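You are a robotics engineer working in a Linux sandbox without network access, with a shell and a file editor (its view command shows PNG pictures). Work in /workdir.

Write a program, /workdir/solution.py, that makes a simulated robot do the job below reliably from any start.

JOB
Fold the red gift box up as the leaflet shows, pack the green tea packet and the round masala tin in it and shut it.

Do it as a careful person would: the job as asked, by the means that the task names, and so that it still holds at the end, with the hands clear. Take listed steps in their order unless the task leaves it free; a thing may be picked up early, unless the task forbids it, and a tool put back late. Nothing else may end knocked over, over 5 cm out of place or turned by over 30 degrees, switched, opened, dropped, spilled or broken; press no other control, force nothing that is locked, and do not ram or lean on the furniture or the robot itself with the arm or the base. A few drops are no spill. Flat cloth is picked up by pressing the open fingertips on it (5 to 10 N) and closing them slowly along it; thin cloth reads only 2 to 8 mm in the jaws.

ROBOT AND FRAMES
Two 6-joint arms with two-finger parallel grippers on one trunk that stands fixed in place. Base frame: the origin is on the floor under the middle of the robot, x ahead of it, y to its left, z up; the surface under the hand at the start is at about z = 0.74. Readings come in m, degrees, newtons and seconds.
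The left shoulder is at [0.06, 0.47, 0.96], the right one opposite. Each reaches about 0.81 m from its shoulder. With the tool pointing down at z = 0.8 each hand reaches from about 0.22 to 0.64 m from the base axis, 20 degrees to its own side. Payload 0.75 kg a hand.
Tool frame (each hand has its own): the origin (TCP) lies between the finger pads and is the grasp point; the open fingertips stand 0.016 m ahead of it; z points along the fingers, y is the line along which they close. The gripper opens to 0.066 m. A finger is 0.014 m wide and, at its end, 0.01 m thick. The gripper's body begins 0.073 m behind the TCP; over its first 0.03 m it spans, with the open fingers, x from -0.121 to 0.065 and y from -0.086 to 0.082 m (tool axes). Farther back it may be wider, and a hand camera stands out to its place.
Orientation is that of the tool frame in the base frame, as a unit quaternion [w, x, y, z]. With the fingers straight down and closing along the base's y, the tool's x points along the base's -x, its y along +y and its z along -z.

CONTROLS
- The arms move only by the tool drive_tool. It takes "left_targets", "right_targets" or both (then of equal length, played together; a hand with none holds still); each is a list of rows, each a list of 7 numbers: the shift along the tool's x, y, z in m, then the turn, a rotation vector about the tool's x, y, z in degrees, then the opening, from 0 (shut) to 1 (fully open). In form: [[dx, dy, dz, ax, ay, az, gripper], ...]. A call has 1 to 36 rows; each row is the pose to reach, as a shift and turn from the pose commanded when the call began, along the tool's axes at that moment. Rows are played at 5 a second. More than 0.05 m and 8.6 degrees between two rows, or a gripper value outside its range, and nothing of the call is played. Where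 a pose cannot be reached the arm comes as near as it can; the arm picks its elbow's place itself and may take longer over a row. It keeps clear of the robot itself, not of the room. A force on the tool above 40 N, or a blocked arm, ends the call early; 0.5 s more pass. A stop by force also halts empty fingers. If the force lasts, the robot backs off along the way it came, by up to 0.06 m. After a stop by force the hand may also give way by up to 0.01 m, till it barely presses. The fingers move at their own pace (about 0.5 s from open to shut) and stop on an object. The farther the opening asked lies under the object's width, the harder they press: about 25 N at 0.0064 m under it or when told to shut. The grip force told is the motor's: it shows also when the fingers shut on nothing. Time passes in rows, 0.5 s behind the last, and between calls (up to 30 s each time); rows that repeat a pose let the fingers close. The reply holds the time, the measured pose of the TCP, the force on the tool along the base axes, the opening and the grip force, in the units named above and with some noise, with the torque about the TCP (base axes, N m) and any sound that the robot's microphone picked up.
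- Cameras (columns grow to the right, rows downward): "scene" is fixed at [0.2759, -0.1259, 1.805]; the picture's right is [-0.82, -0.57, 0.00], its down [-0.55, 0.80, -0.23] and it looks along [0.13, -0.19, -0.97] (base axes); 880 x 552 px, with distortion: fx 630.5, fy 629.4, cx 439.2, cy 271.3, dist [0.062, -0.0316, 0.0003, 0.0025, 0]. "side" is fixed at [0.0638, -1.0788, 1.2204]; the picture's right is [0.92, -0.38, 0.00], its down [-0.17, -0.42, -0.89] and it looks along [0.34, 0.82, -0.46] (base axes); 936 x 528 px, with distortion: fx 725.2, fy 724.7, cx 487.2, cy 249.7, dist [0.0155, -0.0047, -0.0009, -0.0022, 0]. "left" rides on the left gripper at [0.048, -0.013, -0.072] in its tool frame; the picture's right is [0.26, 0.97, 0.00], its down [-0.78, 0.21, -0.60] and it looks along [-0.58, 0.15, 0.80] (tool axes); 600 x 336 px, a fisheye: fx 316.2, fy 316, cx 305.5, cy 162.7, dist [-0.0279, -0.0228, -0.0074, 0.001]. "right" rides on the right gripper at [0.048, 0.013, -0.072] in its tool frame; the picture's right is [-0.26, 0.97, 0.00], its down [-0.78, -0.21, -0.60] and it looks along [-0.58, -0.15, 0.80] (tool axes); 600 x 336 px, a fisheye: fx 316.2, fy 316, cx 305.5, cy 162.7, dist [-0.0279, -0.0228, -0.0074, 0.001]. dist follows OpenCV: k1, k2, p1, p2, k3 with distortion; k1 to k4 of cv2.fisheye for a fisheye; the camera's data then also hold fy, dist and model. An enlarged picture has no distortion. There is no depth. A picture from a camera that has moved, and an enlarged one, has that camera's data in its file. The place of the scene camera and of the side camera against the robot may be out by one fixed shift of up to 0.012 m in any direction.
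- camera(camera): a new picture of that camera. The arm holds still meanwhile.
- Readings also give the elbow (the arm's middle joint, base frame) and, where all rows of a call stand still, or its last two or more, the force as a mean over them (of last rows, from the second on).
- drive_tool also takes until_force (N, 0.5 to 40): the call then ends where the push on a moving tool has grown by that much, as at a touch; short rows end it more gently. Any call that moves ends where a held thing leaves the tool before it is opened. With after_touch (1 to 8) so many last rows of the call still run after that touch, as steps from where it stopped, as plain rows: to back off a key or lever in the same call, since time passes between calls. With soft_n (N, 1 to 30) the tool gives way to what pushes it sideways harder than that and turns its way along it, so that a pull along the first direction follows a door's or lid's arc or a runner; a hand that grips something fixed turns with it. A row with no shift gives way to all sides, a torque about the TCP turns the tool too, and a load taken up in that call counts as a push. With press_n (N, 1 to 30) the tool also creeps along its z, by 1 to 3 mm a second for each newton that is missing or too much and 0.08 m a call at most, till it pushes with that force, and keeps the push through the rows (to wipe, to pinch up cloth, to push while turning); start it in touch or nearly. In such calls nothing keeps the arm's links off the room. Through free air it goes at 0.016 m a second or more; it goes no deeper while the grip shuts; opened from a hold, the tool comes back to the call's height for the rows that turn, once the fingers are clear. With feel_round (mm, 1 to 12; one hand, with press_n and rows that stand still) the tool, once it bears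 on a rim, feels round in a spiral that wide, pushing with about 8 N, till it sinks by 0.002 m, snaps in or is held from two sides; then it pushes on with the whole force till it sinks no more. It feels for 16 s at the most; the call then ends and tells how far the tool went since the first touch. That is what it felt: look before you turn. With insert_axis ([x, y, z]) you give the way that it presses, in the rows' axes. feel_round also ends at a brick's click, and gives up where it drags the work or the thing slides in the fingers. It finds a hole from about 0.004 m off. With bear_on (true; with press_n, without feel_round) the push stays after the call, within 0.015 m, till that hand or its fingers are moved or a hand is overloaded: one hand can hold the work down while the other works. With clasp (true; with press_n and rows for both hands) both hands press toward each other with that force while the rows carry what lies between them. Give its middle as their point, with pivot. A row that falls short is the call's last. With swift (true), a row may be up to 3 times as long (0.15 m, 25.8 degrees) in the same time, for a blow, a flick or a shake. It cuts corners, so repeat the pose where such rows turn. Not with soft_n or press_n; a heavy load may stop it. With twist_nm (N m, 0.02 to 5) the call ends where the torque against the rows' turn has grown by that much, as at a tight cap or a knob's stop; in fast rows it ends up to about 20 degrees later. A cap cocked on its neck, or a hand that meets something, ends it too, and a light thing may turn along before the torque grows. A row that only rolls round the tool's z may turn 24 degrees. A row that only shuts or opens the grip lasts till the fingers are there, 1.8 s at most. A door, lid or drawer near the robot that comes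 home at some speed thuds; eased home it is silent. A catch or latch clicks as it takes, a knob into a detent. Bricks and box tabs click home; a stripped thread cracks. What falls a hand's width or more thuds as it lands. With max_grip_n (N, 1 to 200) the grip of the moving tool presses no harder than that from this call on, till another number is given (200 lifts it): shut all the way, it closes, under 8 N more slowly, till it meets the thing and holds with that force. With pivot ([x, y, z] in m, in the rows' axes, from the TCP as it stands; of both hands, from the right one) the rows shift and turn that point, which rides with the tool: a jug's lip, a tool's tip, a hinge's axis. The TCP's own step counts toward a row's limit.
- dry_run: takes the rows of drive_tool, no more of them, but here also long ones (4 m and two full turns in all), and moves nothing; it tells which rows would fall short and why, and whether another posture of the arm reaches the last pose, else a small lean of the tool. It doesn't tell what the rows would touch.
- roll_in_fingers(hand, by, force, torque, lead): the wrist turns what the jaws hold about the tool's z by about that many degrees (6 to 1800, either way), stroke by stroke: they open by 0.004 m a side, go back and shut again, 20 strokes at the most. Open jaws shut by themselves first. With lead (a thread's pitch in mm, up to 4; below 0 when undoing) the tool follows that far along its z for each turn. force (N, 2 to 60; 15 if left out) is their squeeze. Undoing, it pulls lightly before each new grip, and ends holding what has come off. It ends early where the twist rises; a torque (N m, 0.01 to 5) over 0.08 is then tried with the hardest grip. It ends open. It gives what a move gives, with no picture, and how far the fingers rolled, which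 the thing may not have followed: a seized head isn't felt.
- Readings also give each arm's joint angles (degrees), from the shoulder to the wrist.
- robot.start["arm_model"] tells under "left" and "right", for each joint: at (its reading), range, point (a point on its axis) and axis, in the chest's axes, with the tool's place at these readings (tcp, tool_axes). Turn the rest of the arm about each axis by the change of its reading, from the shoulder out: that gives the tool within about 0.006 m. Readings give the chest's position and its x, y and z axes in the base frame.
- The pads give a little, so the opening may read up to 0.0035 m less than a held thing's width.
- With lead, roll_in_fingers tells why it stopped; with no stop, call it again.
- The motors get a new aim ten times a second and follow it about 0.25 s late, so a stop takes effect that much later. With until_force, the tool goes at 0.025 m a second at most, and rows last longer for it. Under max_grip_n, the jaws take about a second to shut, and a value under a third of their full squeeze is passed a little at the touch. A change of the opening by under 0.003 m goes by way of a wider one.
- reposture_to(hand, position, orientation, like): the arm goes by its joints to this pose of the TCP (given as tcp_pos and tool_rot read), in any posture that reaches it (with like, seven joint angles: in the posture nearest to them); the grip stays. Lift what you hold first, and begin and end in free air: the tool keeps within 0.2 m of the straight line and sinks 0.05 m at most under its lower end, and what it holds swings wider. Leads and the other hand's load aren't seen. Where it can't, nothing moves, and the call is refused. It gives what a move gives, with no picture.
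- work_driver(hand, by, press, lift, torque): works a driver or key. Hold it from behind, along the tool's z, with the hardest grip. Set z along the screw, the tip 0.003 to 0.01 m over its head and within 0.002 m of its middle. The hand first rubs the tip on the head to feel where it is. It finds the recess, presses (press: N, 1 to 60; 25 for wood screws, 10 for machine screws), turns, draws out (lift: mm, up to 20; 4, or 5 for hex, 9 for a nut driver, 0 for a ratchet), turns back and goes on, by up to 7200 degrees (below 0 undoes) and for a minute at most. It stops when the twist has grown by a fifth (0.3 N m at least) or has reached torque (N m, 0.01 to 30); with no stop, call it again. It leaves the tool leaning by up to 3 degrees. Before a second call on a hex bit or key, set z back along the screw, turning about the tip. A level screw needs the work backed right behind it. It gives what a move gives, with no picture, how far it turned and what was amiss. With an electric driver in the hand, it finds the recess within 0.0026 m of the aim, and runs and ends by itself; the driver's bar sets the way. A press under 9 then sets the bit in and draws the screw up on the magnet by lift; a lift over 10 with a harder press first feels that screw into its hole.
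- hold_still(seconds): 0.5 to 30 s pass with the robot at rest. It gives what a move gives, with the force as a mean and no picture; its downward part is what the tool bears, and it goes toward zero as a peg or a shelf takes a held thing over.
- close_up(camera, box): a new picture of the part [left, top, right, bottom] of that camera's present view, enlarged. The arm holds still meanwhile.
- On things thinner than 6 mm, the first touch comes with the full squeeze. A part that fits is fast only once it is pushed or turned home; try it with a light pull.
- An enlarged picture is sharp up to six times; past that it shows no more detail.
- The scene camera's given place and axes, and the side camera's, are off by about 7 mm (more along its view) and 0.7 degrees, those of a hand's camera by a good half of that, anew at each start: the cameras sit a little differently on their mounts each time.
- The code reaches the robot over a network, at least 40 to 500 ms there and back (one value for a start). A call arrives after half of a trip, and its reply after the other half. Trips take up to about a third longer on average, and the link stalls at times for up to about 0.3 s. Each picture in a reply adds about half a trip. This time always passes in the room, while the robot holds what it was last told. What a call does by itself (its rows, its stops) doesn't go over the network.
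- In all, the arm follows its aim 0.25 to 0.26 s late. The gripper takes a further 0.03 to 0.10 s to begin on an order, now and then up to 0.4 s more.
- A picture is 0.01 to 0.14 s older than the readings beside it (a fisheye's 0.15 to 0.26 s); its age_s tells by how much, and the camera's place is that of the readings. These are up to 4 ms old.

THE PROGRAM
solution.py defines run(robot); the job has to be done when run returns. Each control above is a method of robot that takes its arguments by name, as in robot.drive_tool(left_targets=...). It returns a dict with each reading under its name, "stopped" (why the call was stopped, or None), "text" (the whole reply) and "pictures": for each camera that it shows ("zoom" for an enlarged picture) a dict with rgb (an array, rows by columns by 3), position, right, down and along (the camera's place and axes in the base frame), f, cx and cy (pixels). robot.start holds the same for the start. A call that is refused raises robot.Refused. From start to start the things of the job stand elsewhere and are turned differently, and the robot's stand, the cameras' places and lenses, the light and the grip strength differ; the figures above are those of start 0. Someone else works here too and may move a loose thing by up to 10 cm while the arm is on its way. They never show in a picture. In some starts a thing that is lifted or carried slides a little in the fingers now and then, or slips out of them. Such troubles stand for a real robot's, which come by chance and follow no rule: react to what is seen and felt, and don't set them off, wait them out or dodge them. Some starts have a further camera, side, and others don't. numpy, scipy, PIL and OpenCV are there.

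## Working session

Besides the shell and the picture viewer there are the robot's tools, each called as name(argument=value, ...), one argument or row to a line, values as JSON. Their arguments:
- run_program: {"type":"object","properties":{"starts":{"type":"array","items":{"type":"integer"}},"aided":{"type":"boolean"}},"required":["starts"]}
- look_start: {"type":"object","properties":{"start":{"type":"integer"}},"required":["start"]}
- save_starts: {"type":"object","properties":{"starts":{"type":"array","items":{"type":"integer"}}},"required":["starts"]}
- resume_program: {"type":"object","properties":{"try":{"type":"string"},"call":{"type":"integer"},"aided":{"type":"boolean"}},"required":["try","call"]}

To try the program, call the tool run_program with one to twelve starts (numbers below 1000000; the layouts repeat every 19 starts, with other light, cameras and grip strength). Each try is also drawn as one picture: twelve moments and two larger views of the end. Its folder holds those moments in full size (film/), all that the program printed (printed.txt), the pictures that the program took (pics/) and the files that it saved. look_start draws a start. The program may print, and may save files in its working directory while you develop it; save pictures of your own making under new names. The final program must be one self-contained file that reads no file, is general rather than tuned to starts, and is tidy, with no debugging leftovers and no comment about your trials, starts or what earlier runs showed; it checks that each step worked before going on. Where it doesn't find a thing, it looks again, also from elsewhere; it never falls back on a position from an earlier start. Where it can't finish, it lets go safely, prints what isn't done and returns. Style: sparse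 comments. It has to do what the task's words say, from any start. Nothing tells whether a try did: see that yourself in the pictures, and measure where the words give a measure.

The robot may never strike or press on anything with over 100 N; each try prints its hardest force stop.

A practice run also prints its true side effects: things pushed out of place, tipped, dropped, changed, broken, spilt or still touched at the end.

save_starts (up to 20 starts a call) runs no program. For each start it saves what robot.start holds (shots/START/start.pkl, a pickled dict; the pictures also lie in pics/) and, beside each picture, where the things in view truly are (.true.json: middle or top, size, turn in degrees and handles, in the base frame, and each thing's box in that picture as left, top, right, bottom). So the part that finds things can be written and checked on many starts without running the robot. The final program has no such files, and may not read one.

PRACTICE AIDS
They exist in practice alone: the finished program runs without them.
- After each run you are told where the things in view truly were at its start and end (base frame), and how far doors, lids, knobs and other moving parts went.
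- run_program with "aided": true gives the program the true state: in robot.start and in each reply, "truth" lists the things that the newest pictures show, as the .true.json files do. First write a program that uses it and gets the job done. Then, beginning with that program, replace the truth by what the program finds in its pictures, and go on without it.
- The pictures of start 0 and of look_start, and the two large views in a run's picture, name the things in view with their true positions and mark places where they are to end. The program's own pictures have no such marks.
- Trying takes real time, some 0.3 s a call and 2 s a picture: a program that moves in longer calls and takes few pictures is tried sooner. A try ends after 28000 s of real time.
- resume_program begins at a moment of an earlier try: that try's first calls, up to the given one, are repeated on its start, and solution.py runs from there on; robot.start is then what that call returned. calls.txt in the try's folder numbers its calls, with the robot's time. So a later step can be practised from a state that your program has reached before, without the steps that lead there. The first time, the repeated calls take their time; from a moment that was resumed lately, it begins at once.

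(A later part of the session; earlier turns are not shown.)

```bash
cd /workdir; cat src/c_vision.py; cat old_find.py; cat t49.py
```

```text
def balance(rgb):
    """The colour that grey things have in this camera."""
    rgb = cv2.GaussianBlur(rgb.astype(np.float32), (0, 0), 1).reshape(-1, 3) + 3
    neutral = (np.abs(np.log(rgb / rgb[:, 1:2])).max(1) < 0.25) & (rgb[:, 1] > np.percentile(rgb[:, 1], 55))
    return np.median(rgb[neutral], 0) if neutral.sum() > 500 else np.full(3, 160.0)


def given_pose(picture):
    return np.array(picture["position"], float), Rot.from_matrix(np.c_[picture["right"], picture["down"], picture["along"]]).as_matrix()


class View:
    """A picture, where it was taken from, and by how many mm and degrees that may be out."""

    def __init__(self, picture, eye, R, grey, slack):
        self.picture, self.eye, self.R, self.grey, self.slack = picture, eye, R, grey, slack
        self.rgb = (cv2.GaussianBlur(picture["rgb"].astype(np.float32), (0, 0), 0.7) + 3) / grey.astype(np.float32)
        r, g, b = np.moveaxis(self.rgb, 2, 0)
        red = (r > 1.55 * g) & (r * b > 1.45 * g * g) & (r > 0.24)
        clear = (r * b < 1.25 * g * g) & (g > 0.27)
        self.layers = np.dstack([r - g, red, clear]).astype(np.float32)
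        self.free = np.ones(r.shape, np.float32)

    def pixels(self, points):
        c = self.picture
        x, y, z = np.moveaxis((points - self.eye) @ self.R, -1, 0)
        d = c.get("dist")
        if c.get("model") == "fisheye":
            r = np.hypot(x, y) + 1e-12
            t = np.minimum(np.arctan2(r, z), 1.25)
            k = t * (1 + t ** 2 * (d[0] + t ** 2 * (d[1] + t ** 2 * (d[2] + t ** 2 * d[3])))) / r * np.where(t < 1.25, 1, 3)
            a, b = x * k, y * k
        else:
            a, b = x / np.maximum(z, 0.01), y / np.maximum(z, 0.01)
            if d is not None:
                r = np.minimum(a * a + b * b, 1.2)
                k = 1 + r * (d[0] + r * (d[1] + r * d[4]))
                a, b = a * k + 2 * d[2] * a * b + d[3] * (r + 2 * a * a), b * k + d[2] * (r + 2 * b * b) + 2 * d[3] * a * b
        return np.stack([c["cx"] + c["f"] * a, c["cy"] + c.get("fy", c["f"]) * b], -1).astype(np.float32)

    def sample(self, image, points):
        uv = self.pixels(points).reshape(-1, 2)
        rows = np.resize(uv, (len(uv) // 1000 + 1, 1000, 2))
        values = cv2.remap(image, rows, None, cv2.INTER_LINEAR).reshape(-1, *image.shape[2:])
        return values[:len(uv)].reshape(points.shape[:-1] + image.shape[2:])

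    def hide(self, points):
        cv2.fillConvexPoly(self.free, cv2.convexHull(np.round(self.pixels(points)).astype(np.int32)), 0)

    def done_hiding(self):
        self.layers[..., 1:] *= self.free[..., None]


def contour(angles, eye):
    """The edges that a camera at eye sees, in the box's frame: outlines, and edges in front of red."""
    placed = unfold(angles).values()
    R, t = np.array([p[0] for p in placed]), np.array([p[1] for p in placed])
    owner = EDGES[:, 4].astype(int)
    P = np.einsum("nij,nj->ni", R[owner], np.insert(EDGES[:, :2], 2, 1, 1)) + t[owner]
    out, normal = np.einsum("nij,nj->ni", R[owner][..., :2], EDGES[:, 2:4]), R[owner][..., 2]
    far = np.linalg.norm(P - eye, axis=1)
    ray = (P - eye) / far[:, None]
    across = np.cross(np.cross(normal, out), ray)
    sine = np.linalg.norm(across, axis=1) + 1e-9
    across /= sine[:, None]
    eyes = np.einsum("kji,kj->ki", R, eye - t)[:, None]

    def first_hit(points):
        d = (points - eye) @ R
        s = (1 - eyes[..., 2]) / np.where(d[..., 2] == 0, 1e-9, d[..., 2])
        u, v = (np.clip((eyes[..., i] + s * d[..., i] + mid) * 2 + 0.5, 0, top).astype(int) for i, mid, top in ((0, 215, 859), (1, 125, 819)))
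        s = np.where((LABELS[v, u] == np.arange(len(R))[:, None]) & (s > 0), s, np.inf)
        return s.min(0), s.argmin(0)

    hit = {s: np.isfinite(first_hit(P + s * across)[0]) for s in (-4, -1.2, 1.2, 4)}
    facing = (out * ray).sum(1) < 0
    own = np.sign((across * out).sum(1))
    side = (hit[-4] & ~hit[1.2] & ~hit[4]).astype(int) - (hit[4] & ~hit[-1.2] & ~hit[-4])
    half = np.abs((normal * across).sum(1))
    folded = LABELS[tuple((((EDGES[:, :2] + 0.9 * EDGES[:, 2:4] + (215, 125)) * 2 + 0.5).astype(int)).T[::-1])] >= 0
    cut = facing & ~folded
    depth, behind = first_hit(P + 2.5 * own[:, None] * across)
    shaded = ((depth - 1) * far > 6) & (np.abs((normal * R[behind][..., 2]).sum(1)) < 0.8)
    on_red = hit[-4] & hit[4] & ~folded & (cut & (half > 0.55) | shaded) & (P[:, 2] > 12)
    keep = ((side * own > 0) | (side != 0) & (half > 0.9) | on_red) & (first_hit(P)[0] > 1 - 4 / far) & (sine > 0.3)
    across = across * np.where(on_red, own, side)[:, None]
    P = P + across * np.where(cut, -half * ~on_red, half)[:, None]
    return P[keep], across[keep], on_red[keep], owner[keep], far[keep]


def responses(view, points, across, on_red, far, reach):
    """How much the picture looks like each edge at offsets across it; also the offsets in mm, and which edges are in sight."""
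    pixel = far / view.picture["f"]
    per_mm = 2 / np.median(pixel)
    pad, n = int(6 + 2.2 * per_mm), int(reach * per_mm) + 1
    offsets = pixel[:, None] * np.arange(-n - pad, n + pad + 1) / 2
    layers = view.sample(view.layers, points[:, None] + across[:, None] * offsets[..., None] / 1000)

    def at(layer, shift):
        return layers[:, pad + shift:pad + shift + 2 * n + 1, layer]

    step = (at(0, -2) - at(0, 2)) / (np.abs(at(0, -5)) + 0.08) * at(1, -5) * at(2, pad)
    w = int(3 + per_mm)
    low = np.minimum(at(0, -w), at(0, w))
    ridge = (low - at(0, 0)) / (np.abs(low) + 0.08) * at(1, -w) * at(1, w)
    shade = np.abs(at(0, -2) - at(0, 2)) / (np.maximum(at(0, -5), at(0, 5)).clip(0) + 0.08) * at(1, -5) * at(1, 5)
    sight = np.minimum((at(1, -pad) + at(2, -pad))[:, n], (at(1, pad) + at(2, pad))[:, n]) > 0.5
    return np.where(on_red[:, None], np.maximum(1.4 * ridge, 1.3 * shade), step), offsets[:, pad:-pad], sight


def between(name, low, high, step=3):
    return [{name: angle} for angle in np.arange(low, high + 0.1, step)]


def is_rolled(angles, s):
    return angles.get(("outer", s), 0) > 84 and angles.get(("rim", s), 0) + angles.get(("inner", s), 0) > 165


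def rolled_side(s):
    return {(name, s): 90 for name in ("outer", "rim", "inner", "front ear", "back ear")}


def distinct(pixels, size):
    """How many edge points these are, if those that fall on the same spot of the picture count as one."""
    return (1.15 / np.exp(-0.5 * cdist(pixels, pixels, "sqeuclidean") / size ** 2).sum(1)).sum()


class Fit:
    """The box's place and hinge angles as they fit some views. Each view gets a small shift and turn of its own."""

    def __init__(self, views, at, angles):
        self.views, self.at, self.angles = views, np.array(at, float), dict(angles)
        self.drift, self.leads = np.zeros((len(views), 6)), {}

    def locked(self):
        return [name for s in (1, -1) if is_rolled(self.angles, s) for name in rolled_side(s)]

    def edges(self, k, angles=None, without=()):
        view, (origin, B) = self.views[k], place(self.at)
        origin, B = origin + B @ self.drift[k, :3] / 1000, B @ exp(np.radians(self.drift[k, 3:]))
        edges = contour(angles or self.angles, (view.eye - origin) @ B * 1000)
        without = {*without, *[(wall + " ear", s) for wall in ("front", "back") for s in (1, -1) if is_rolled(angles or self.angles, s)]}
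        keep = ~np.isin(edges[3], [i for i, name in enumerate(NAMES) if set(lineage(name)) & without])
        P, across, on_red, owner, far = (e[keep] for e in edges)
        return P, across, owner, (origin + P @ B.T / 1000, across @ B.T, on_red, far)

    def matches(self, angles=None, reach=1.5):
        """Per view its edges, the panel of each, which are found and which are in sight but missing."""
        for k, view in enumerate(self.views):
            _, _, owner, edges = self.edges(k, angles)
            if len(owner):
                strength, offsets, sight = responses(view, *edges, reach)
                hit = (strength * np.exp(-0.25 * (offsets / reach) ** 2)).max(1) > 0.22
                yield view, edges, owner, hit, sight & ~hit

    def score(self):
        """Per panel, how many of its edge points are found and how many are in sight."""
        found, seen = np.zeros((2, len(NAMES)))
        for _, _, owner, hit, missing in self.matches():
            found += np.bincount(owner, hit, len(NAMES))
            seen += np.bincount(owner, hit | missing, len(NAMES))
        return found, seen

    def merit(self, option={}, reach=2.5):
        total = 0
        for view, (points, _, on_red, far), _, hit, missing in self.matches({**self.angles, **option}, reach):
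            pixels, size = view.pixels(points), 2.2 * view.picture["f"] / np.median(far)
            total += sum(w * distinct(pixels[which], size) for w, which in ((1, hit), (-0.8, missing & ~on_red), (-0.35, missing & on_red)))
        return total

    def search(self, span, turn, step, without=()):
        """Tries places on a grid round the present one."""
        line = np.arange(-span, span + 0.1, step) / 1000
        shifts = np.stack(np.meshgrid(line, line, 0), -1).reshape(-1, 1, 3)
        start, best = self.at, -np.inf
        for yaw in np.arange(-turn, turn + 0.1, step / 2.5):
            self.at, total = start + (0, 0, yaw), -np.linalg.norm(shifts[:, 0], axis=1) * 20 - abs(yaw) * 0.02
            for k, view in enumerate(self.views):
                points, across, on_red, _ = self.edges(k, without=without)[3]
                points, gap = points[~on_red][::2] + shifts, across[~on_red][::2] * 0.0009 * step
                inner, outer = view.sample(view.layers, points - gap), view.sample(view.layers, points + gap + gap * 1.5 / step)
                total += (inner[..., 1] * outer[..., 2] - 0.5 * inner[..., 2] - 0.5 * outer[..., 1]).sum(1)
            if total.max() > best:
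                best, found = total.max(), self.at + shifts[total.argmax(), 0]
        self.at = found

    def holds(self, least=60):
        found, seen = (count.sum() for count in self.score())
        return found >= max(least, 0.55 * seen)

    def choose(self, options):
        """Takes the best of several sets of angles, favouring those near the present one, and notes its lead over unlike ones."""
        values = np.array([list(option.values()) for option in options], float)
        change = np.abs(values - [self.angles.get(name, 0) for name in options[0]]).sum(1)
        merits = [self.merit(option) for option in options] - 0.15 * np.minimum(change, 40)
        best = merits.argmax()
        self.angles.update(options[best])
        self.leads[next(iter(options[0]))] = merits[best] - merits[np.abs(values - values[best]).sum(1) > 20].max(initial=-np.inf)

    def settle(self, unsure):
        """Finds the place by the panels whose angles are known, then the other angles among their options."""
        names = {name for options in unsure for name in options[0]}
        self.refine({name: 2 for name in self.angles if name not in names}, without=names)
        for options in sorted(unsure, key=lambda options: len(lineage(next(iter(options[0]))))):
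            self.choose(options)
        self.refine({name: 5 if name in names else 2 for name in self.angles})
        return self

    def review(self):
        """Tries other angles for each panel whose edges are not where they should be."""
        found, seen = self.score()
        for k, name in list(enumerate(NAMES))[1:]:
            if seen[k] > 5 and found[k] < 0.45 * seen[k] and name[0] != "rim" and name not in self.locked():
                kept, angle, merit = dict(self.angles), self.angles.get(name, 0), self.merit()
                self.choose(between(name, max(angle - 72, -20), min(angle + 72, 130), 4))
                if abs(self.angles[name] - angle) > 5 and self.merit() > merit + 10:
                    self.refine({name: 5})
                    found, seen = self.score()
                else:
                    self.angles = kept

    def refine(self, loose, reaches=(7, 5, 3.5, 2.5, 2), without=(), slack=20):
        """Moves the model onto the nearest edges. loose tells by how many degrees each hinge may be out."""
        loose = {name: spread for name, spread in loose.items() if name not in self.locked()}
        hinges, n = list(loose), 3 + len(loose)
        spread = np.r_[[slack, slack, slack / 2], list(loose.values()), np.concatenate([np.repeat(v.slack, 3) for v in self.views])]
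        moved = np.r_[np.zeros(n), self.drift.ravel()]
        for reach in reaches:
            J, error, weight = [np.zeros((0, len(spread)))], [[]], [[]]
            placed = unfold(self.angles)
            for k, view in enumerate(self.views):
                P, across, owner, edges = self.edges(k, without=without)
                if not len(P):
                    continue
                strength, offsets, _ = responses(view, *edges, reach)
                best = (strength * np.exp(-0.5 * (offsets / reach) ** 2))[:, 1:-1].argmax(1) + 1
                a, b, c = (strength[np.arange(len(P)), best + i] for i in (-1, 0, 1))
                pixel = 2 * (offsets[:, 1] - offsets[:, 0])
                error.append(offsets[np.arange(len(P)), best] + np.clip((c - a) / np.maximum(4 * b - 2 * a - 2 * c, 1e-3), -1, 1) * pixel / 2)
                weight.append((b > 0.22) / (0.8 + pixel ** 2 + 0.15 * reach ** 2))
                rows, moment = np.zeros((len(P), len(spread))), np.radians(np.cross(P, across))
                rows[:, :3] = np.c_[across[:, :2], moment[:, 2]]
                rows[:, n + 6 * k:n + 6 * k + 6] = np.c_[across, moment]
                for j, name in enumerate(hinges):
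                    (R, t), (_, at, out, _) = placed[name], PANELS[name]
                    rides = np.array([name in lineage(other) for other in NAMES])[owner]
                    rows[:, 3 + j] = rides * np.radians(np.cross(P - R @ V(*at, 1) - t, across) @ R @ np.cross(V(*out, 0), Z))
                J.append(rows)
            J, error, weight = np.vstack(J), np.concatenate(error), np.concatenate(weight)
            d = np.zeros(len(spread))
            for width in np.linspace(reach, max(reach / 4, 0.7), 7):
                w = weight / (1 + ((error - J @ d) / width) ** 2) ** 2
                self.doubt = np.linalg.inv(J.T @ (J * w[:, None]) + np.diag(spread ** -2.0))
                d = self.doubt @ (J.T @ (w * error) - moved / spread ** 2)
            moved += d
            self.at = self.at + np.r_[(place(self.at)[1] @ V(*d[:2], 0))[:2] / 1000, d[2]]
            self.angles.update({name: self.angles.get(name, 0) + d[3 + j] for j, name in enumerate(hinges)})
            self.drift = moved[n:].reshape(-1, 6).copy()


def track(views, at, angles, unsure, span):
    """The better of two fits: one from where the box was, and one from the best place within span mm of that."""
    near, far, names = Fit(views, at, angles), Fit(views, at, angles), {name for options in unsure for name in options[0]}
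    far.search(span, span / 2.5, span / 10 + 3, names)
    far.search(span / 10 + 2, span / 25 + 1.5, 3, names)
    fits = [far] + [near] * bool(distance(near.at, far.at) > 7)
    best = max((fit.settle(unsure) for fit in fits), key=lambda fit: fit.merit(reach=1.5))
    best.review()
    return best


def top_view(view, image, low, high, z, step):
    x, y = np.meshgrid(np.arange(low[0], high[0], step), np.arange(low[1], high[1], step))
    points = np.dstack([x, y, np.full(x.shape, z)])
    return view.sample(image, points), points


def red_middle(view):
    """The middle of the largest red patch on the table."""
    red, points = top_view(view, view.layers[..., 1].copy(), (0, -0.9), (0.9, 0.9), BOARD_Z, 0.004)
    count, labels, stats, _ = cv2.connectedComponentsWithStats(cv2.morphologyEx((red > 0.5).astype(np.uint8), cv2.MORPH_CLOSE, np.ones((3, 3))))
    if count < 2:
        raise Trouble("no red card is in sight")
    return points[labels == 1 + stats[1:, cv2.CC_STAT_AREA].argmax()].mean(0)


def find_board(view, near):
    """The work board's middle and yaw; its y points away from the robot."""
    r, g, b = np.moveaxis(view.rgb, 2, 0)
    wood = (r > 1.25 * b) & (r > 1.15 * g) & (view.layers[..., 1] < 0.5)
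    grey = (r < 1.2 * b) & (b < 1.25 * r) & (g > 0.3)
    kinds = np.dstack([wood, grey | (view.layers[..., 1] > 0.5)]).astype(np.float32) * view.free[..., None]
    rim = rim_points(both_halves([(420, -210), (420, 210)]), 30)
    best = V(*near[:2], -90)
    for span, turn, step in ((240, 90, 24), (30, 6, 8), (9, 1.5, 3)):
        line = np.arange(-span, span + 1, step) / 1000
        grid = best + np.stack(np.meshgrid(line, line, np.arange(-turn, turn, step / 6)), -1).reshape(-1, 3)
        inner, outer = (view.sample(kinds, to_world(grid, np.insert(rim[:, :2] + s * (2 + 0.7 * step) * rim[:, 2:], 2, 0, 1))) for s in (-1, 1))
        best = grid[(inner[..., 1] * outer[..., 0] - inner[..., 0]).sum(1).argmax()]
    return best if place(best)[1][:2, 1] @ best[:2] > 0 else best + (0, 0, 180)


def find_thing(view, name, near, span, height=0):
    """Where the tin or the packet is within span mm of near, and how well it shows (0 to 1)."""
    r, g, b = np.moveaxis(np.log(view.rgb), 2, 0)
    green = np.clip((np.minimum(g - r, g - b + 0.03) - 0.02) / 0.07, 0, 1) * (g > -2.2)
    pale = (np.abs(g - b - 0.2) < 0.45) & (np.abs(r - g - 0.15) < 0.35) & (g > -1)
    layers = np.dstack([green * view.free] * 2 if name == TEA else [g, g - b, pale * view.free]).astype(np.float32)
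    outline, best, turn = np.array(THINGS[name], float), V(*near[:2], 0), 90
    for step in (6, 2, 0.7):
        line = np.arange(-span, span + 0.1, step) / 1000
        shifts = np.stack(np.meshgrid(line, line, 0), -1).reshape(-1, 1, 3)
        start, top = best, -np.inf
        for yaw in np.arange(-turn, turn + 0.1, 1.5 * step) if name == TEA else [0]:
            at = start + (0, 0, yaw)
            eye = to_local(at, view.eye)[0]
            foot = eye[:2] + (outline - eye[:2]) * (1 - 17 / (eye[2] - height) * (name == TEA))
            rim = rim_points(cv2.convexHull(np.vstack([outline, foot]).astype(np.float32))[:, 0], 7)

            def ring(gap):
                return view.sample(layers, to_world(at, np.insert(rim[:, :2] + gap * rim[:, 2:], 2, height + 17, 1)) + shifts)

            if name == TEA:
                score = (ring(-1.2 - step / 3) - ring(1.5 + step / 2))[..., 0].mean(1)
            else:
                # The tin's top is lighter than what lies round it, or at least its rim is yellower.
                edge, label = ring(-1.6 - step / 2) - ring(1.2 + step / 2), ring(-10)
                score = np.clip(np.maximum(edge[..., 0], 0.6 * edge[..., 1]) / 0.2, -0.5, 1).mean(1).clip(0) * label[..., 2].mean(1)
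                score *= np.clip(0.5 + 5 * np.percentile(label[..., 0] - ring(6 + step / 2)[..., 0], 30, axis=1), 0, 1)
            if score.max() > top:
                top, best = score.max(), at + shifts[score.argmax(), 0]
        span, turn = 1.5 * step, 1.5 * step
    return best, top
def old_find(view, name, near, span, height=0):
    """Where the tin or the packet is within span mm of near, and how well it shows (0 to 1)."""
    r, g, b = np.moveaxis(np.log(view.rgb), 2, 0)
    if name == TEA:
        colour = np.clip((np.minimum(g - r, g - b + 0.03) - 0.02) / 0.07, 0, 1)
    else:
        colour = np.clip((g - b - 0.1) / 0.2, 0, 1) * np.clip((0.9 * (g - b) - (r - g) + 0.08) / 0.12, 0, 1) * (r > g - 0.12)
    colour = (colour * (g > -2.2) * view.free).astype(np.float32)
    outline, best, turn = np.array(THINGS[name], float), V(*near[:2], 0), 90
    for step in (6, 2, 0.7):
        line = np.arange(-span, span + 0.1, step) / 1000
        shifts = np.stack(np.meshgrid(line, line, 0), -1).reshape(-1, 1, 3)
        start, top = best, -np.inf
        layers = np.dstack([cv2.dilate(colour, None, iterations=int(step > 5 and name == TIN)), colour, g])
        for yaw in np.arange(-turn, turn + 0.1, 1.5 * step) if name == TEA else [0]:
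            at = start + (0, 0, yaw)
            eye = to_local(at, view.eye)[0]
            foot = eye[:2] + (outline - eye[:2]) * (1 - 17 / (eye[2] - height))
            rim = rim_points(cv2.convexHull(np.vstack([outline, foot]).astype(np.float32))[:, 0], 7)

            def ring(gap):
                return view.sample(layers, to_world(at, np.insert(rim[:, :2] + gap * rim[:, 2:], 2, height + 17, 1)) + shifts)

            inner, outer = ring(-1.2 - step / 3), ring(1.5 + step / 2)
            score = (inner[..., 0] - outer[..., 1]).mean(1)
            if name == TIN:
                lighter = np.median(ring(-12)[..., 2], 1) - np.median(ring(9)[..., 2], 1)
                score = np.maximum(score, 0) * np.clip(0.4 + 3 * lighter, 0, 1)
            if score.max() > top:
                top, best = score.max(), at + shifts[score.argmax(), 0]
        span, turn = 1.5 * step, 1.5 * step
    return best, top
from th import *
exec(open('old_find.py').read())
import os
def cases():
    for d in sorted(glob.glob('shots/*'),key=lambda d:int(d[6:])):
        n=int(d[6:]); S=load(n); T={}
        for m in range(n%19,140,19):
            if os.path.exists('shots/%d'%m): T={**truth(m),**T} if m!=n else {**T,**truth(n)}
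        own={t['name']:t for t in (lambda j: j if isinstance(j,list) else j.get('things',j))(json.load(open(d+'/pics/000_scene.true.json')))}
        p=S['pictures']['scene']; yield 's%d'%n,View(p,*given_pose(p),balance(p['rgb']),(1.5,.2)),own,T
    for d in sorted(glob.glob('runs/08[25]_*')):
        S=pickle.load(open(d+'/start.pkl','rb')); p=dict(S['pictures']['scene']); grey=balance(p['rgb']); n=int(d.split('start')[1]); T={}
        for m in range(n%19,140,19):
            if os.path.exists('shots/%d'%m): T={**truth(m),**T}
        p['rgb']=cv2.imread(sorted(glob.glob(d+'/pics/*scene.png'))[2])[...,::-1].copy()
        yield 'r%d'%n,View(p,*given_pose(p),grey,(1.5,.2)),T,T
if __name__=='__main__':
  name=TIN if sys.argv[1]=='tin' else TEA
  if sys.argv[2]=='whole':
    out=[]; ims=[]
    for tag,v,own,T in cases():
        at,sc=find_thing(v,name,tat(T['grey work board']),480); t=tat(T[name]) if name in T else V(9,9,0); e=1000*np.linalg.norm((at-t)[:2])
        if e<25 and name==TIN:
            v.hide(thing_corners(name,at)); a2,s2=find_thing(v,name,tat(T['grey work board']),480)
        else: s2=0
        out.append('%s%s:%.2f%s'%(tag,'' if name in own else '(hid)',sc,'/%.2f'%s2*int(s2>.2) if e<25 else '!'))
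        if e>25 and name in own or e<25 and sc<.55: im=crop(v,t,0,120,.06); cv2.putText(im,out[-1],(1,10),0,.4,(255,0,0),1); ims.append(im)
    print(*out)
    if ims: ims+=[ims[0]*0]*(-len(ims)%10); cv2.imwrite('v/w.png',np.vstack([np.hstack(ims[i:i+10]) for i in range(0,len(ims),10)]))
  else:
    R={}
    for D in things(['085*','084*','082*'],name):
        v=unpack(D['view']); there=np.abs(D['near'][:2]-D['true'][:2]).max()<D['span']/1000+.004
        row=[]
        for f in (old_find,find_thing):
            at,sc=f(v,name,D['near'],D['span'],D['height']); row+=[sc,1000*np.linalg.norm((at-D['true'])[:2])]
        R.setdefault((D['span'],D['view']['slack'][0]>1,there),[]).append(row)
    for k,r in sorted(R.items()):
        r=np.array(r); print(k,len(r),*['%s %s'%(n,np.percentile(r[:,i],[0,10,50,90,100]).round(2)) for i,n in enumerate(('old','e','NEW','e'))])
```

```bash
cd /workdir; cat src/g_worker.py src/f_eyes.py; cat th.py
```

```text
def partner(hand):
    return HANDS[hand == "left"]


def thing_corners(name, at, height=0):
    outline = np.array(THINGS[name]) * 1.1
    return to_world(at, np.vstack([np.insert(outline, 2, height + z, 1) for z in (0, 17)]))


class Worker:
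    """Moves the hands about the box and keeps track of it."""

    def __init__(self, robot):
        self.robot, self.body = robot, Body(robot)
        self.arm, self.eyes = self.body.arm, Eyes(robot, self.body)
        self.room = Room(self.arm)
        self.at, self.angles, self.unsure, self.held_from = None, {}, [], 0
        self.holding, self.carrying, self.packed, self.calibrated = {}, {}, {}, set()

    def angle(self, name):
        return self.angles.get(name, 0)

    def expect(self, angles, *unsure):
        """The angles that the next move should leave, and the options among which the next look is to choose."""
        self.angles.update(angles)
        self.unsure += unsure

    def wait(self, seconds=0.5):
        self.body.take(self.robot.hold_still(seconds=seconds))

    def world(self, points, at=None):
        origin, B = place(self.at if at is None else at)
        return [(origin + B @ p / 1000, B @ R, None if g is None else g / 1000, -n * Z if np.isscalar(n) else B @ n) for p, R, g, n in points]

    def go(self, hand, points, step=0.035, limit=None, at=None):
        points = [opened(point, 0)[0] for point in points] if hand in self.carrying else points
        self.body.move(step=step, limit=limit, **{hand: self.world(points, at)})

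    def box_points(self):
        return to_world(self.at, dots(self.angles))

    def obstacles(self, hand):
        other = self.arm[partner(hand)]
        p, R, joints, _ = other.links(other.aim)
        blocks = gripper(other.width * 1000)
        points = [p + np.r_[corners(blocks), blocks.mean(1)] @ R.T / 1000, np.linspace(joints[2], joints[4], 8) - 0.03 * Z, self.room.thing_points()]
        return np.vstack(points + ([] if self.at is None else [self.box_points()]))

    def travel(self, hand, goal, opening=None):
        arm, load = self.arm[hand], self.carrying.get(hand, [None])[0]
        blocks = gripper(1000 * max(opening or 0, arm.width), load)
        nodes, rows = self.room.route(hand, goal, blocks, self.obstacles(hand)), []
        arm.bias = 0.3 * arm.bias
        for a, b in zip(nodes, nodes[1:]):
            if a[4] * b[4] < 0:
                if rows:
                    self.body.play({hand: rows})
                self.body.repose(hand, b)
                rows = []
                continue
            p, R = arm.fk(np.linspace(a, b, 21))
            turn = np.degrees(np.arccos(np.clip(((R[1:] * R[:-1]).sum((1, 2)) - 1) / 2, -1, 1)))
            n = int(20 * max(np.linalg.norm(np.diff(p, axis=0), axis=1).max() / 0.04, turn.max() / 7.5) * (1.3 if load else 1)) + 1
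            rows += [(q, arm.grip, 0 * Z) for q in np.linspace(a, b, n + 1)[1:]]
        rows.append((goal, arm.grip, 0 * Z))
        if opening is not None and not load:
            rows[len(rows) // 2:] = [(q, opening, push) for q, _, push in rows[len(rows) // 2:]]
        self.body.play({hand: rows}, None if load else 200)

    def travel_to(self, hand, point, flip, at=None):
        p, R, opening, _ = self.world([point], at)[0]
        self.travel(hand, self.arm[hand].ik(p, R, flip)[0], opening)

    def park(self, hand):
        arm = self.arm[hand]
        p = V(0.3, 0.42 if hand == "left" else -0.47, 1.0)
        q = arm.ik(p, rot(Z, 40 if hand == "left" else -40) @ DOWN, False)[0]
        if np.abs(q - arm.aim).max() > 0.1:
            self.travel(hand, q)

    def withdraw(self, hand):
        """Opens the hand where it is and draws it back."""
        arm = self.arm[hand]
        p, R = arm.pose()
        if self.room.clearance(arm, arm.aim, gripper(1000 * arm.width), self.obstacles(hand))[0] > 25 and p[2] > BOARD_Z + 0.04:
            return
        opening = min(max(arm.width + 0.008, 0.024), OPEN)
        self.body.play({hand: [(arm.q + arm.offset, arm.grip, 0 * Z)] * 2})
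        self.body.move(step=0.012, limit=200, **{hand: [(p + 0.002 * Z, R, g) for g in (opening / 2 + arm.width / 2, opening, opening)]})
        for away in (Z - R[:, 2], -R[:, 2], Z):
            try:
                return self.body.move(step=0.015, **{hand: [(p + 0.07 * unit(away), R)]})
            except Trouble:
                continue

    def postures(self, hand, targets, far):
        """Of random postures that aim the hand's camera at the targets from these distances, the clear ones."""
        arm, rng = self.arm[hand], np.random.default_rng(len(far))
        roll, bearing, tilt, flip = rng.random((4, len(far)))
        R = about(2, 2 * np.pi * bearing) @ about(1, np.radians(58) * tilt) @ about(2, 2 * np.pi * roll) @ DOWN
        eye = self.eyes.mount[hand][0]
        ray = R @ unit(-eye * (0.8, 1, 1))
        p = targets - ray * far[:, None] - R @ eye
        q, room = arm.ik(p, R, flip < 0.25)
        ok = np.flatnonzero((room > 0.1) & (np.abs(q[:, 4]) > 0.35) & (p[:, 2] > 0.82) & (ray[:, 2] < -0.5))[:350]
        gap, outline = self.room.clearance(arm, q[ok], gripper(66), self.obstacles(hand)[::3])
        ok = ok[(gap > 38) & (outline[..., 2].min(-1) > 0.8)]
        return q[ok], far[ok]

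    def viewpoints(self, hand, count):
        """A tour of postures, as unlike as can be, from which the hand's camera sees the blank."""
        arm, (far, aside) = self.arm[hand], np.random.default_rng(0).random((2, 3000))
        targets = to_world(self.at, V(0, 60, 0)) + aside[:, None] * 0.1 * unit((arm.shoulder - place(self.at)[0]) * (1, 1, 0))
        q, far = self.postures(hand, targets, 0.2 + 0.25 * far ** 2)
        q, chosen = q[far <= np.percentile(far, 55)] if len(q) > 40 else q, [arm.aim]
        for k in range(min(count, len(q))):
            unlike = np.linalg.norm((q[:, None] - chosen) * (3, 3, 3, 1, 1.5, 0.7), axis=-1).min(1)
            chosen.append(q[(unlike * ((q[:, 4] < 0) == (hand == "right" and k >= count - 2))).argmax()])
        tour = [chosen.pop(0)]
        while chosen:
            tour.append(chosen.pop(np.argmin([np.abs(c - tour[-1]).max() + 9 * (c[4] * tour[-1][4] < 0) for c in chosen])))
        return tour[1:]

    def lookout(self, hand, focus, elsewhere):
        """A posture from which the hand's camera sees this point of the box and that leaves the scene camera its view."""
        arm, target = self.arm[hand], to_world(self.at, V(*focus))
        q, far = self.postures(hand, target, np.linspace(0.21, 0.42, 2500 + elsewhere)[np.random.default_rng(0).permutation(2500)])
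        if not len(q):
            return arm.aim
        p, R, joints, _ = arm.links(q)
        eye, scene = to_local(self.at, p + R @ self.eyes.mount[hand][0]) - focus, self.eyes.pose("scene")[0]
        blocks = gripper(66)
        body = np.concatenate([p[:, None] + np.r_[corners(blocks), blocks.mean(1)] @ np.swapaxes(R, 1, 2) / 1000,
                               np.linspace(joints[:, 2], joints[:, 4], 12, axis=1)], 1)

        def shadow(points):
            return ((points - scene) / (points - scene)[..., 2:])[..., :2]

        hidden = (cKDTree(shadow(self.box_points())).query(shadow(body), distance_upper_bound=0.02)[0] < 1).mean(1)
        way = np.abs((q - arm.aim) * (2, 2, 2, 1, 1, 1)).max(1) + 2 * (q[:, 4] * arm.aim[4] < 0)
        bearing = eye / np.linalg.norm(eye, axis=1)[:, None]
        behind = np.maximum(bearing[:, 1] + 0.25, 0) * (self.angle("back") > 45)
        cost = 2.5 * hidden + 6 * far + 3 * behind + 3 * np.abs(bearing[:, 2] - 0.78) + (-0.3 if elsewhere else 0.35) * way
        return q[cost.argmin()]

    def views(self, *hands, whole=False):
        self.wait()
        things = [thing_corners(name, at) for name, at in self.room.things.items()]
        things += [thing_corners(name, self.in_world(at), 2) for name, at in self.packed.items()]
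        for hand, (name, _, _) in self.carrying.items():
            p, R = self.arm[hand].pose()
            things.append(p + corners(gripper(64, name)[-1:]) @ R.T / 1000)
        scene = self.eyes.view("scene", things=things) if whole else self.eyes.zoom(self.box_points(), things)
        return [scene] + [self.eyes.view(hand, things=things) for hand in hands]

    def in_world(self, local):
        return V(*to_world(self.at, V(*local[:2], 0))[0, :2], self.at[2] + local[2])

    def in_box(self, at):
        return V(*to_local(self.at, place(at)[0])[0, :2], at[2] - self.at[2])

    def believe(self, fit):
        self.at, self.angles, self.unsure = fit.at, {**fit.angles, **dict.fromkeys(fit.locked(), 90)}, []

    def look(self, hand="right", focus=(0, 0, 30)):
        """Finds the box's place and angles anew: near where it was, else all round, else from elsewhere."""
        unsure = self.unsure + [between("lid", self.angle("lid") - 10, self.angle("lid") + 10, 2)] * bool(self.angle("back") > 20)
        for tries in range(4):
            if tries == 2 and partner(hand) not in self.holding:
                self.park(partner(hand))
            self.travel(hand, self.lookout(hand, focus, tries // 2), OPEN)
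            views = self.views(hand)
            fit = track(views, self.at, self.angles, unsure, 35)
            if fit.holds() and any(fit.leads[next(iter(options[0]))] < 6 for options in self.unsure):
                self.travel(hand, self.lookout(hand, focus, 1), OPEN)
                views += self.views(hand)
                fit = track(views, fit.at, self.angles, unsure, 10)
            if fit.holds():
                self.believe(fit)
                return views
            views = self.views(whole=True) + views[1:2]
            fit = track(views, self.at, self.angles, unsure, 130)
            if not fit.holds():
                fit = Fit(views[:1], red_middle(views[0]) * (1, 1, 0), self.angles)
                fit.search(130, 180, 13)
                fit = track(views, fit.at, self.angles, unsure, 35)
            if fit.holds():
                self.at = fit.at
        raise Trouble("the box doesn't look as it should")

    def glance(self, hand):
        """A last look from where the hand stands, before it touches the box."""
        views = self.views(hand)
        fit = Fit(views, self.at, self.angles)
        fit.refine({name: 1.5 for name in self.angles}, (10, 7, 5, 3.5, 2.5, 2), slack=3)
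        if not fit.holds(25):
            raise Trouble("the box has moved")
        self.believe(fit)
        return views

    def reach(self, hand, make, variants=((),)):
        """Takes the hand to the start of the best of the paths make(*variant), and gives that variant."""
        margins = np.array([self.room.margin(hand, make(*variant), self.at[None], tall_points(self.angles))[0] for variant in variants])
        merit = np.minimum(margins, 12) - 0.2 * np.arange(len(variants))[:, None] - 2.0 * ((self.arm[hand].aim[4] < 0) != V(0, 1))
        k, flip = np.unravel_index((merit - 99 * (margins < 0)).argmax(), merit.shape)
        if margins[k, flip] < -1:
            raise Trouble("the %s hand doesn't reach the box" % hand)
        self.travel_to(hand, key_poses(make(*variants[k]))[0], flip)
        self.glance(hand)
        self.go(hand, key_poses(make(*variants[k]))[:1])
        self.body.settle(hand, tol=0.0012)
        return variants[k]

    def enter(self, hand, make, *variants, step=0.012):
        """Reaches the best path, follows it to the box, and gives the path."""
        path = make(*self.reach(hand, make, variants or ((),)))
        self.go(hand, path["enter"][1:], step)
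        return path

    def hold(self, hand, s):
        if hand not in self.holding:
            self.park(partner(hand))
            paths = holds(s, self.angles)
            path = self.enter(hand, lambda path: path, *[(path,) for path in paths])
            self.body.settle(hand, tol=0.0015, tries=1 + (self.angle(("outer", s)) < 10))
            self.holding[hand], self.held_from = self.world(path["leave"]), s
            self.go(hand, path["hold"], 0.004)

    def let_go(self):
        for hand in list(self.holding):
            self.body.move(step=0.015, **{hand: self.holding.pop(hand)})
            self.park(hand)

    def slide(self, hand, path, flip, way):
        self.park(partner(hand))
        self.travel_to(hand, path["enter"][0], flip)
        self.glance(hand)
        way = way + (self.at - way[0]) * np.linspace(1, 0, len(way))[:, None]
        self.go(hand, path["enter"][:1])
        self.body.settle(hand, tol=0.0015, tries=2)
        self.go(hand, path["enter"][1:], 0.012)
        self.go(hand, path["hold"], 0.004, 15)
        held, flat = path["hold"][-1], not has_handle(self.angles)
        if not flat and not 0.00045 < self.arm[hand].width < 0.006:
            raise Trouble("the fingers have missed the card")
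        count = int(distance(way[1:], way[:-1]).sum() / (7 if flat else 13)) + 2
        rows = np.array([np.interp(np.linspace(0, 1, count), np.linspace(0, 1, len(way)), column) for column in way.T]).T
        points = [self.world([held if flat else raised(held, 2)], at)[0] for at in rows]
        # A pressed blank drags on the board, and the arm must lead by that force.
        points = [(*b[:3], b[3] - 0.3 * b[3][2] * (b[0] - a[0]) / (np.linalg.norm(b[0] - a[0]) + 1e-4)) for a, b in zip(points, points[1:])]
        try:
            self.body.move(**{hand: points + points[-1:]})
        finally:
            p, R = self.arm[hand].pose()
            self.at = rows[1 + np.argmin([np.linalg.norm(point[0] - p) + 0.1 * np.linalg.norm(point[1] - R) for point in points])]
        self.go(hand, path["leave"], 0.015, 200)
        if hand == "left":
            self.park(hand)
        self.look()

    def plan(self, teams, near):
        self.check_things()
        return plan_station(self.room, self.at, self.angles, teams, near)

    def bring(self, teams, near=None, spare=3):
        """Slides the box to where one of the teams of hands can do its work, and tells which."""
        for slides in range(5):
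            margins = [team_margin(self.room, team, self.at[None], self.angles)[0] for team in teams]
            if max(margins) > (0.5 if slides else spare) and self.room.standing(self.at[None], self.angles, 12)[0] > -15:
                return int(np.argmax(np.minimum(margins, 6)))
            team, slide = self.plan(teams, near)
            if slide is None:
                return team
            self.slide(*slide)
        raise Trouble("the box doesn't stay where it is slid")

    def find_blank(self):
        self.wait()
        view = self.eyes.view("scene")
        fit = Fit([view], red_middle(view) * (1, 1, 0), {})
        fit.search(130, 180, 13)
        fit.search(15, 6, 5)
        fit.refine({})
        if not fit.holds(100):
            raise Trouble("the flat box is not in sight")
        self.believe(fit)
        return view

    def find_thing(self, name):
        """Looks all over the board and round it, first by the scene camera and then by the hands' cameras."""
        self.room.things.pop(name, None)
        for camera in ("scene", *HANDS):
            for hand in set(HANDS) - set(self.holding):
                self.park(hand)
            self.wait()
            view = self.eyes.view(camera)
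            for _ in range(3 if camera == "scene" else 1):
                at, score = find_thing(view, name, self.room.board, 480)
                view.hide(thing_corners(name, at))
                if camera == "scene":
                    at, score = find_thing(self.eyes.zoom(to_world(at, V((-60, -60, 17), (60, 60, 17)))), name, at, 24)
                if score > 0.45:
                    self.room.things[name] = at
                    return
        raise Trouble("the %s is not in sight" % name)

    def check_things(self):
        """Sees whether the loose things still lie where they did."""
        view = self.eyes.view("scene") if self.room.things else None
        for name, near in list(self.room.things.items()):
            at, score = find_thing(view, name, near, 120)
            if score > 0.4:
                self.room.things[name] = at
            elif view.sample(view.free, to_world(near, V(0, 0, 17)))[0] > 0.5:
                self.find_thing(name)

    def calibrate(self, hand):
        """Learns the hand's joint offsets and its camera's place from views of the flat blank."""
        eyes = self.eyes
        self.park(partner(hand))
        self.park(hand)
        self.find_blank()
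        first, good = len(eyes.sightings), 0
        eyes.places.append(self.at)
        eyes.sight("scene", eyes.zoom(self.box_points()))
        for q in self.viewpoints(hand, 15 if hand == "right" else 11):
            self.travel(hand, q, OPEN)
            self.wait()
            if eyes.sight(hand, eyes.view(hand)):
                good += 1
                if good in (1, 3):
                    eyes.adjust()
        eyes.adjust()
        self.park(hand)
        view = self.find_blank()
        if good < 5 or distance(self.at, eyes.places[-1]) > 5:
            del eyes.sightings[first:]
            eyes.adjust()
        else:
            self.calibrated.add(hand)
        self.room.board = find_board(view, self.room.board)


class Eyes:
    """The cameras, with their places and the arms' joint offsets learned from views of the flat blank."""

    def __init__(self, robot, body):
        self.robot, self.body, self.scene = robot, body, robot.start["pictures"]["scene"]
        self.grey = {name: balance(picture["rgb"]) for name, picture in robot.start["pictures"].items()}
        self.fix = {name: np.zeros(6) for name in (*HANDS, "scene")}
        self.mount, self.sightings, self.places = {}, [], []
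        for hand in HANDS:
            (p, R), (eye, C) = body.arm[hand].told, given_pose(robot.start["pictures"][hand])
            self.mount[hand] = (eye - p) @ R, R.T @ C

    def pose(self, camera, q=None, picture=None):
        fix = self.fix[camera]
        if camera == "scene":
            eye, C = given_pose(picture or self.scene)
            return eye + fix[:3], exp(fix[3:]) @ C
        arm, (eye, C) = self.body.arm[camera], self.mount[camera]
        p, R = arm.fk((arm.q if q is None else q) + arm.offset)
        return p + R @ (eye + fix[:3]), R @ exp(fix[3:]) @ C

    def view(self, camera, picture=None, things=()):
        """A view in which the arms and the things, given as sets of points, are left out."""
        picture = picture or self.robot.camera(camera=camera)["pictures"][camera]
        view = View(picture, *self.pose(camera, picture=picture), self.grey[camera], (1.5, 0.2) if camera == "scene" else (0.7, 0.25))
        parts = list(things)
        for hand, arm in self.body.arm.items():
            p, R, joints, _ = arm.links(arm.q + arm.offset)
            if hand != camera:
                parts += list(p + corners(gripper(arm.width * 1000)).reshape(-1, 8, 3) @ R.T / 1000)
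            if camera == "scene":
                ball = 0.035 * np.r_[np.eye(3), -np.eye(3)]
                parts += [np.r_[a + ball, b + ball] for a, b in (joints[1:3], joints[[2, 4]])]
        for part in parts:
            if ((part - view.eye) @ view.R[:, 2]).min() > 0.02:
                view.hide(part)
        view.done_hiding()
        return view

    def zoom(self, points, things=()):
        """The scene camera's view, enlarged to these points."""
        whole = View({**self.scene, "rgb": self.scene["rgb"][:4, :4]}, *self.pose("scene"), self.grey["scene"], None)
        uv, size = whole.pixels(points), V(*self.scene["rgb"].shape[1::-1])
        half = size * np.clip(((np.ptp(uv, axis=0) + 50) / size).max(), 0.2, 1) / 2
        middle = np.clip((uv.min(0) + uv.max(0)) / 2, half, size - half)
        box = [int(v) for v in (*(middle - half), *(middle + half))]
        return self.view("scene", self.robot.close_up(camera="scene", box=box)["pictures"]["zoom"], things)

    def sight(self, camera, view):
        """Records where the camera stands against the flat blank at its latest place, if that shows well enough."""
        view.slack = (15, 3)
        fit = Fit([view], self.places[-1], {})
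        fit.search(48, 9, 8)
        fit.refine({}, (14, 10, 7, 5, 3.5, 2.5, 2, 2), slack=0.001)
        if not fit.holds():
            return False
        origin, B = place(fit.at)
        origin, B = origin + B @ fit.drift[0, :3] / 1000, B @ exp(np.radians(fit.drift[0, 3:]))
        spread = 3 * fit.doubt[3:, 3:] + np.diag(np.repeat((0.3, 0.1) if camera == "scene" else (0.8, 0.2), 3) ** 2)
        q = None if camera == "scene" else self.body.arm[camera].q
        turn = view.R.T @ self.pose(camera, q)[1]
        self.sightings.append((len(self.places) - 1, camera, q, (view.eye - origin) @ B, B.T @ view.R @ turn, np.linalg.inv(np.linalg.cholesky(spread))))
        return True

    def adjust(self):
        """Fits the blank's places, the cameras' places and the joint offsets to all sightings."""
        arms, places = self.body.arm, np.array(self.places)
        prior = np.r_[np.tile(np.r_[np.radians([1, 1.5, 1.5, 2.5, 2.5, 2.5]), [0.003] * 3, np.radians([0.3] * 3)], 2), [0.009] * 3, np.radians([0.5] * 3)]

        def apply(x):
            for k, hand in enumerate(HANDS):
                arms[hand].offset, self.fix[hand] = (x[:30] * prior)[12 * k:12 * k + 12].reshape(2, 6)
            self.fix["scene"] = x[24:30] * prior[24:]
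            return places + x[30:].reshape(-1, 3) * (0.01, 0.01, 1)

        def residuals(x):
            origin, B = place(apply(x))
            rows = [x[:30], 0.01 * x[30:]]
            for k, camera, q, eye, C, weight in self.sightings:
                p, R = self.pose(camera, q)
                r = weight @ np.r_[(p - R @ C.T @ eye - origin[k]) @ B[k] * 1000, np.degrees(log(B[k].T @ R @ C.T))]
                rows.append(r / (1 + r @ r / 40) ** 0.25)
            return np.concatenate(rows)

        before = {hand: arm.offset for hand, arm in arms.items()}
        start = np.r_[np.concatenate([np.r_[arms[h].offset, self.fix[h]] for h in HANDS] + [self.fix["scene"]]) / prior, 0 * places.ravel()]
        self.places = list(apply(least_squares(residuals, start, ftol=1e-4).x))
        for hand, arm in arms.items():
            arm.aim = arm.aim + arm.offset - before[hand]
from lk import *
def things(pats,name=None):
    for p in pats:
        for f in sorted(glob.glob('runs/%s/thing*.pkl'%p)):
            D=pickle.load(open(f,'rb'))
            if D['true'] is None or (name and D['name']!=name): continue
            D['f']=f; yield D
def crop(v,at,h,n=110,half=.045):
    u=np.linspace(-half,half,n); x,y=np.meshgrid(u,u); P=np.dstack([at[0]+x,at[1]+y,np.full(x.shape,BOARD_Z+(h+17)/1000)])
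    return v.sample(v.picture['rgb'],P)[...,::-1].copy()
if __name__=='__main__':
    ims=[]; seen=set()
    for D in things(['085*','084*','082*'],TIN):
        key=D['f'].split('/')[1],D['span'],D['view']['slack'][0]
        if key in seen or np.abs(D['near'][:2]-D['true'][:2]).max()>.03: continue
        seen.add(key); v=unpack(D['view']); at,sc=find_thing(v,TIN,D['near'],D['span'],D['height']); im=crop(v,D['true'],D['height'])
        cv2.putText(im,'%s %d %.2f'%(key[0][-2:],D['span'],sc),(1,10),0,.36,(255,0,0),1); ims.append(im)
    ims+=[ims[0]*0]*(-len(ims)%13); cv2.imwrite('v/m.png',np.vstack([np.hstack(ims[i:i+13]) for i in range(0,len(ims),13)]))
```

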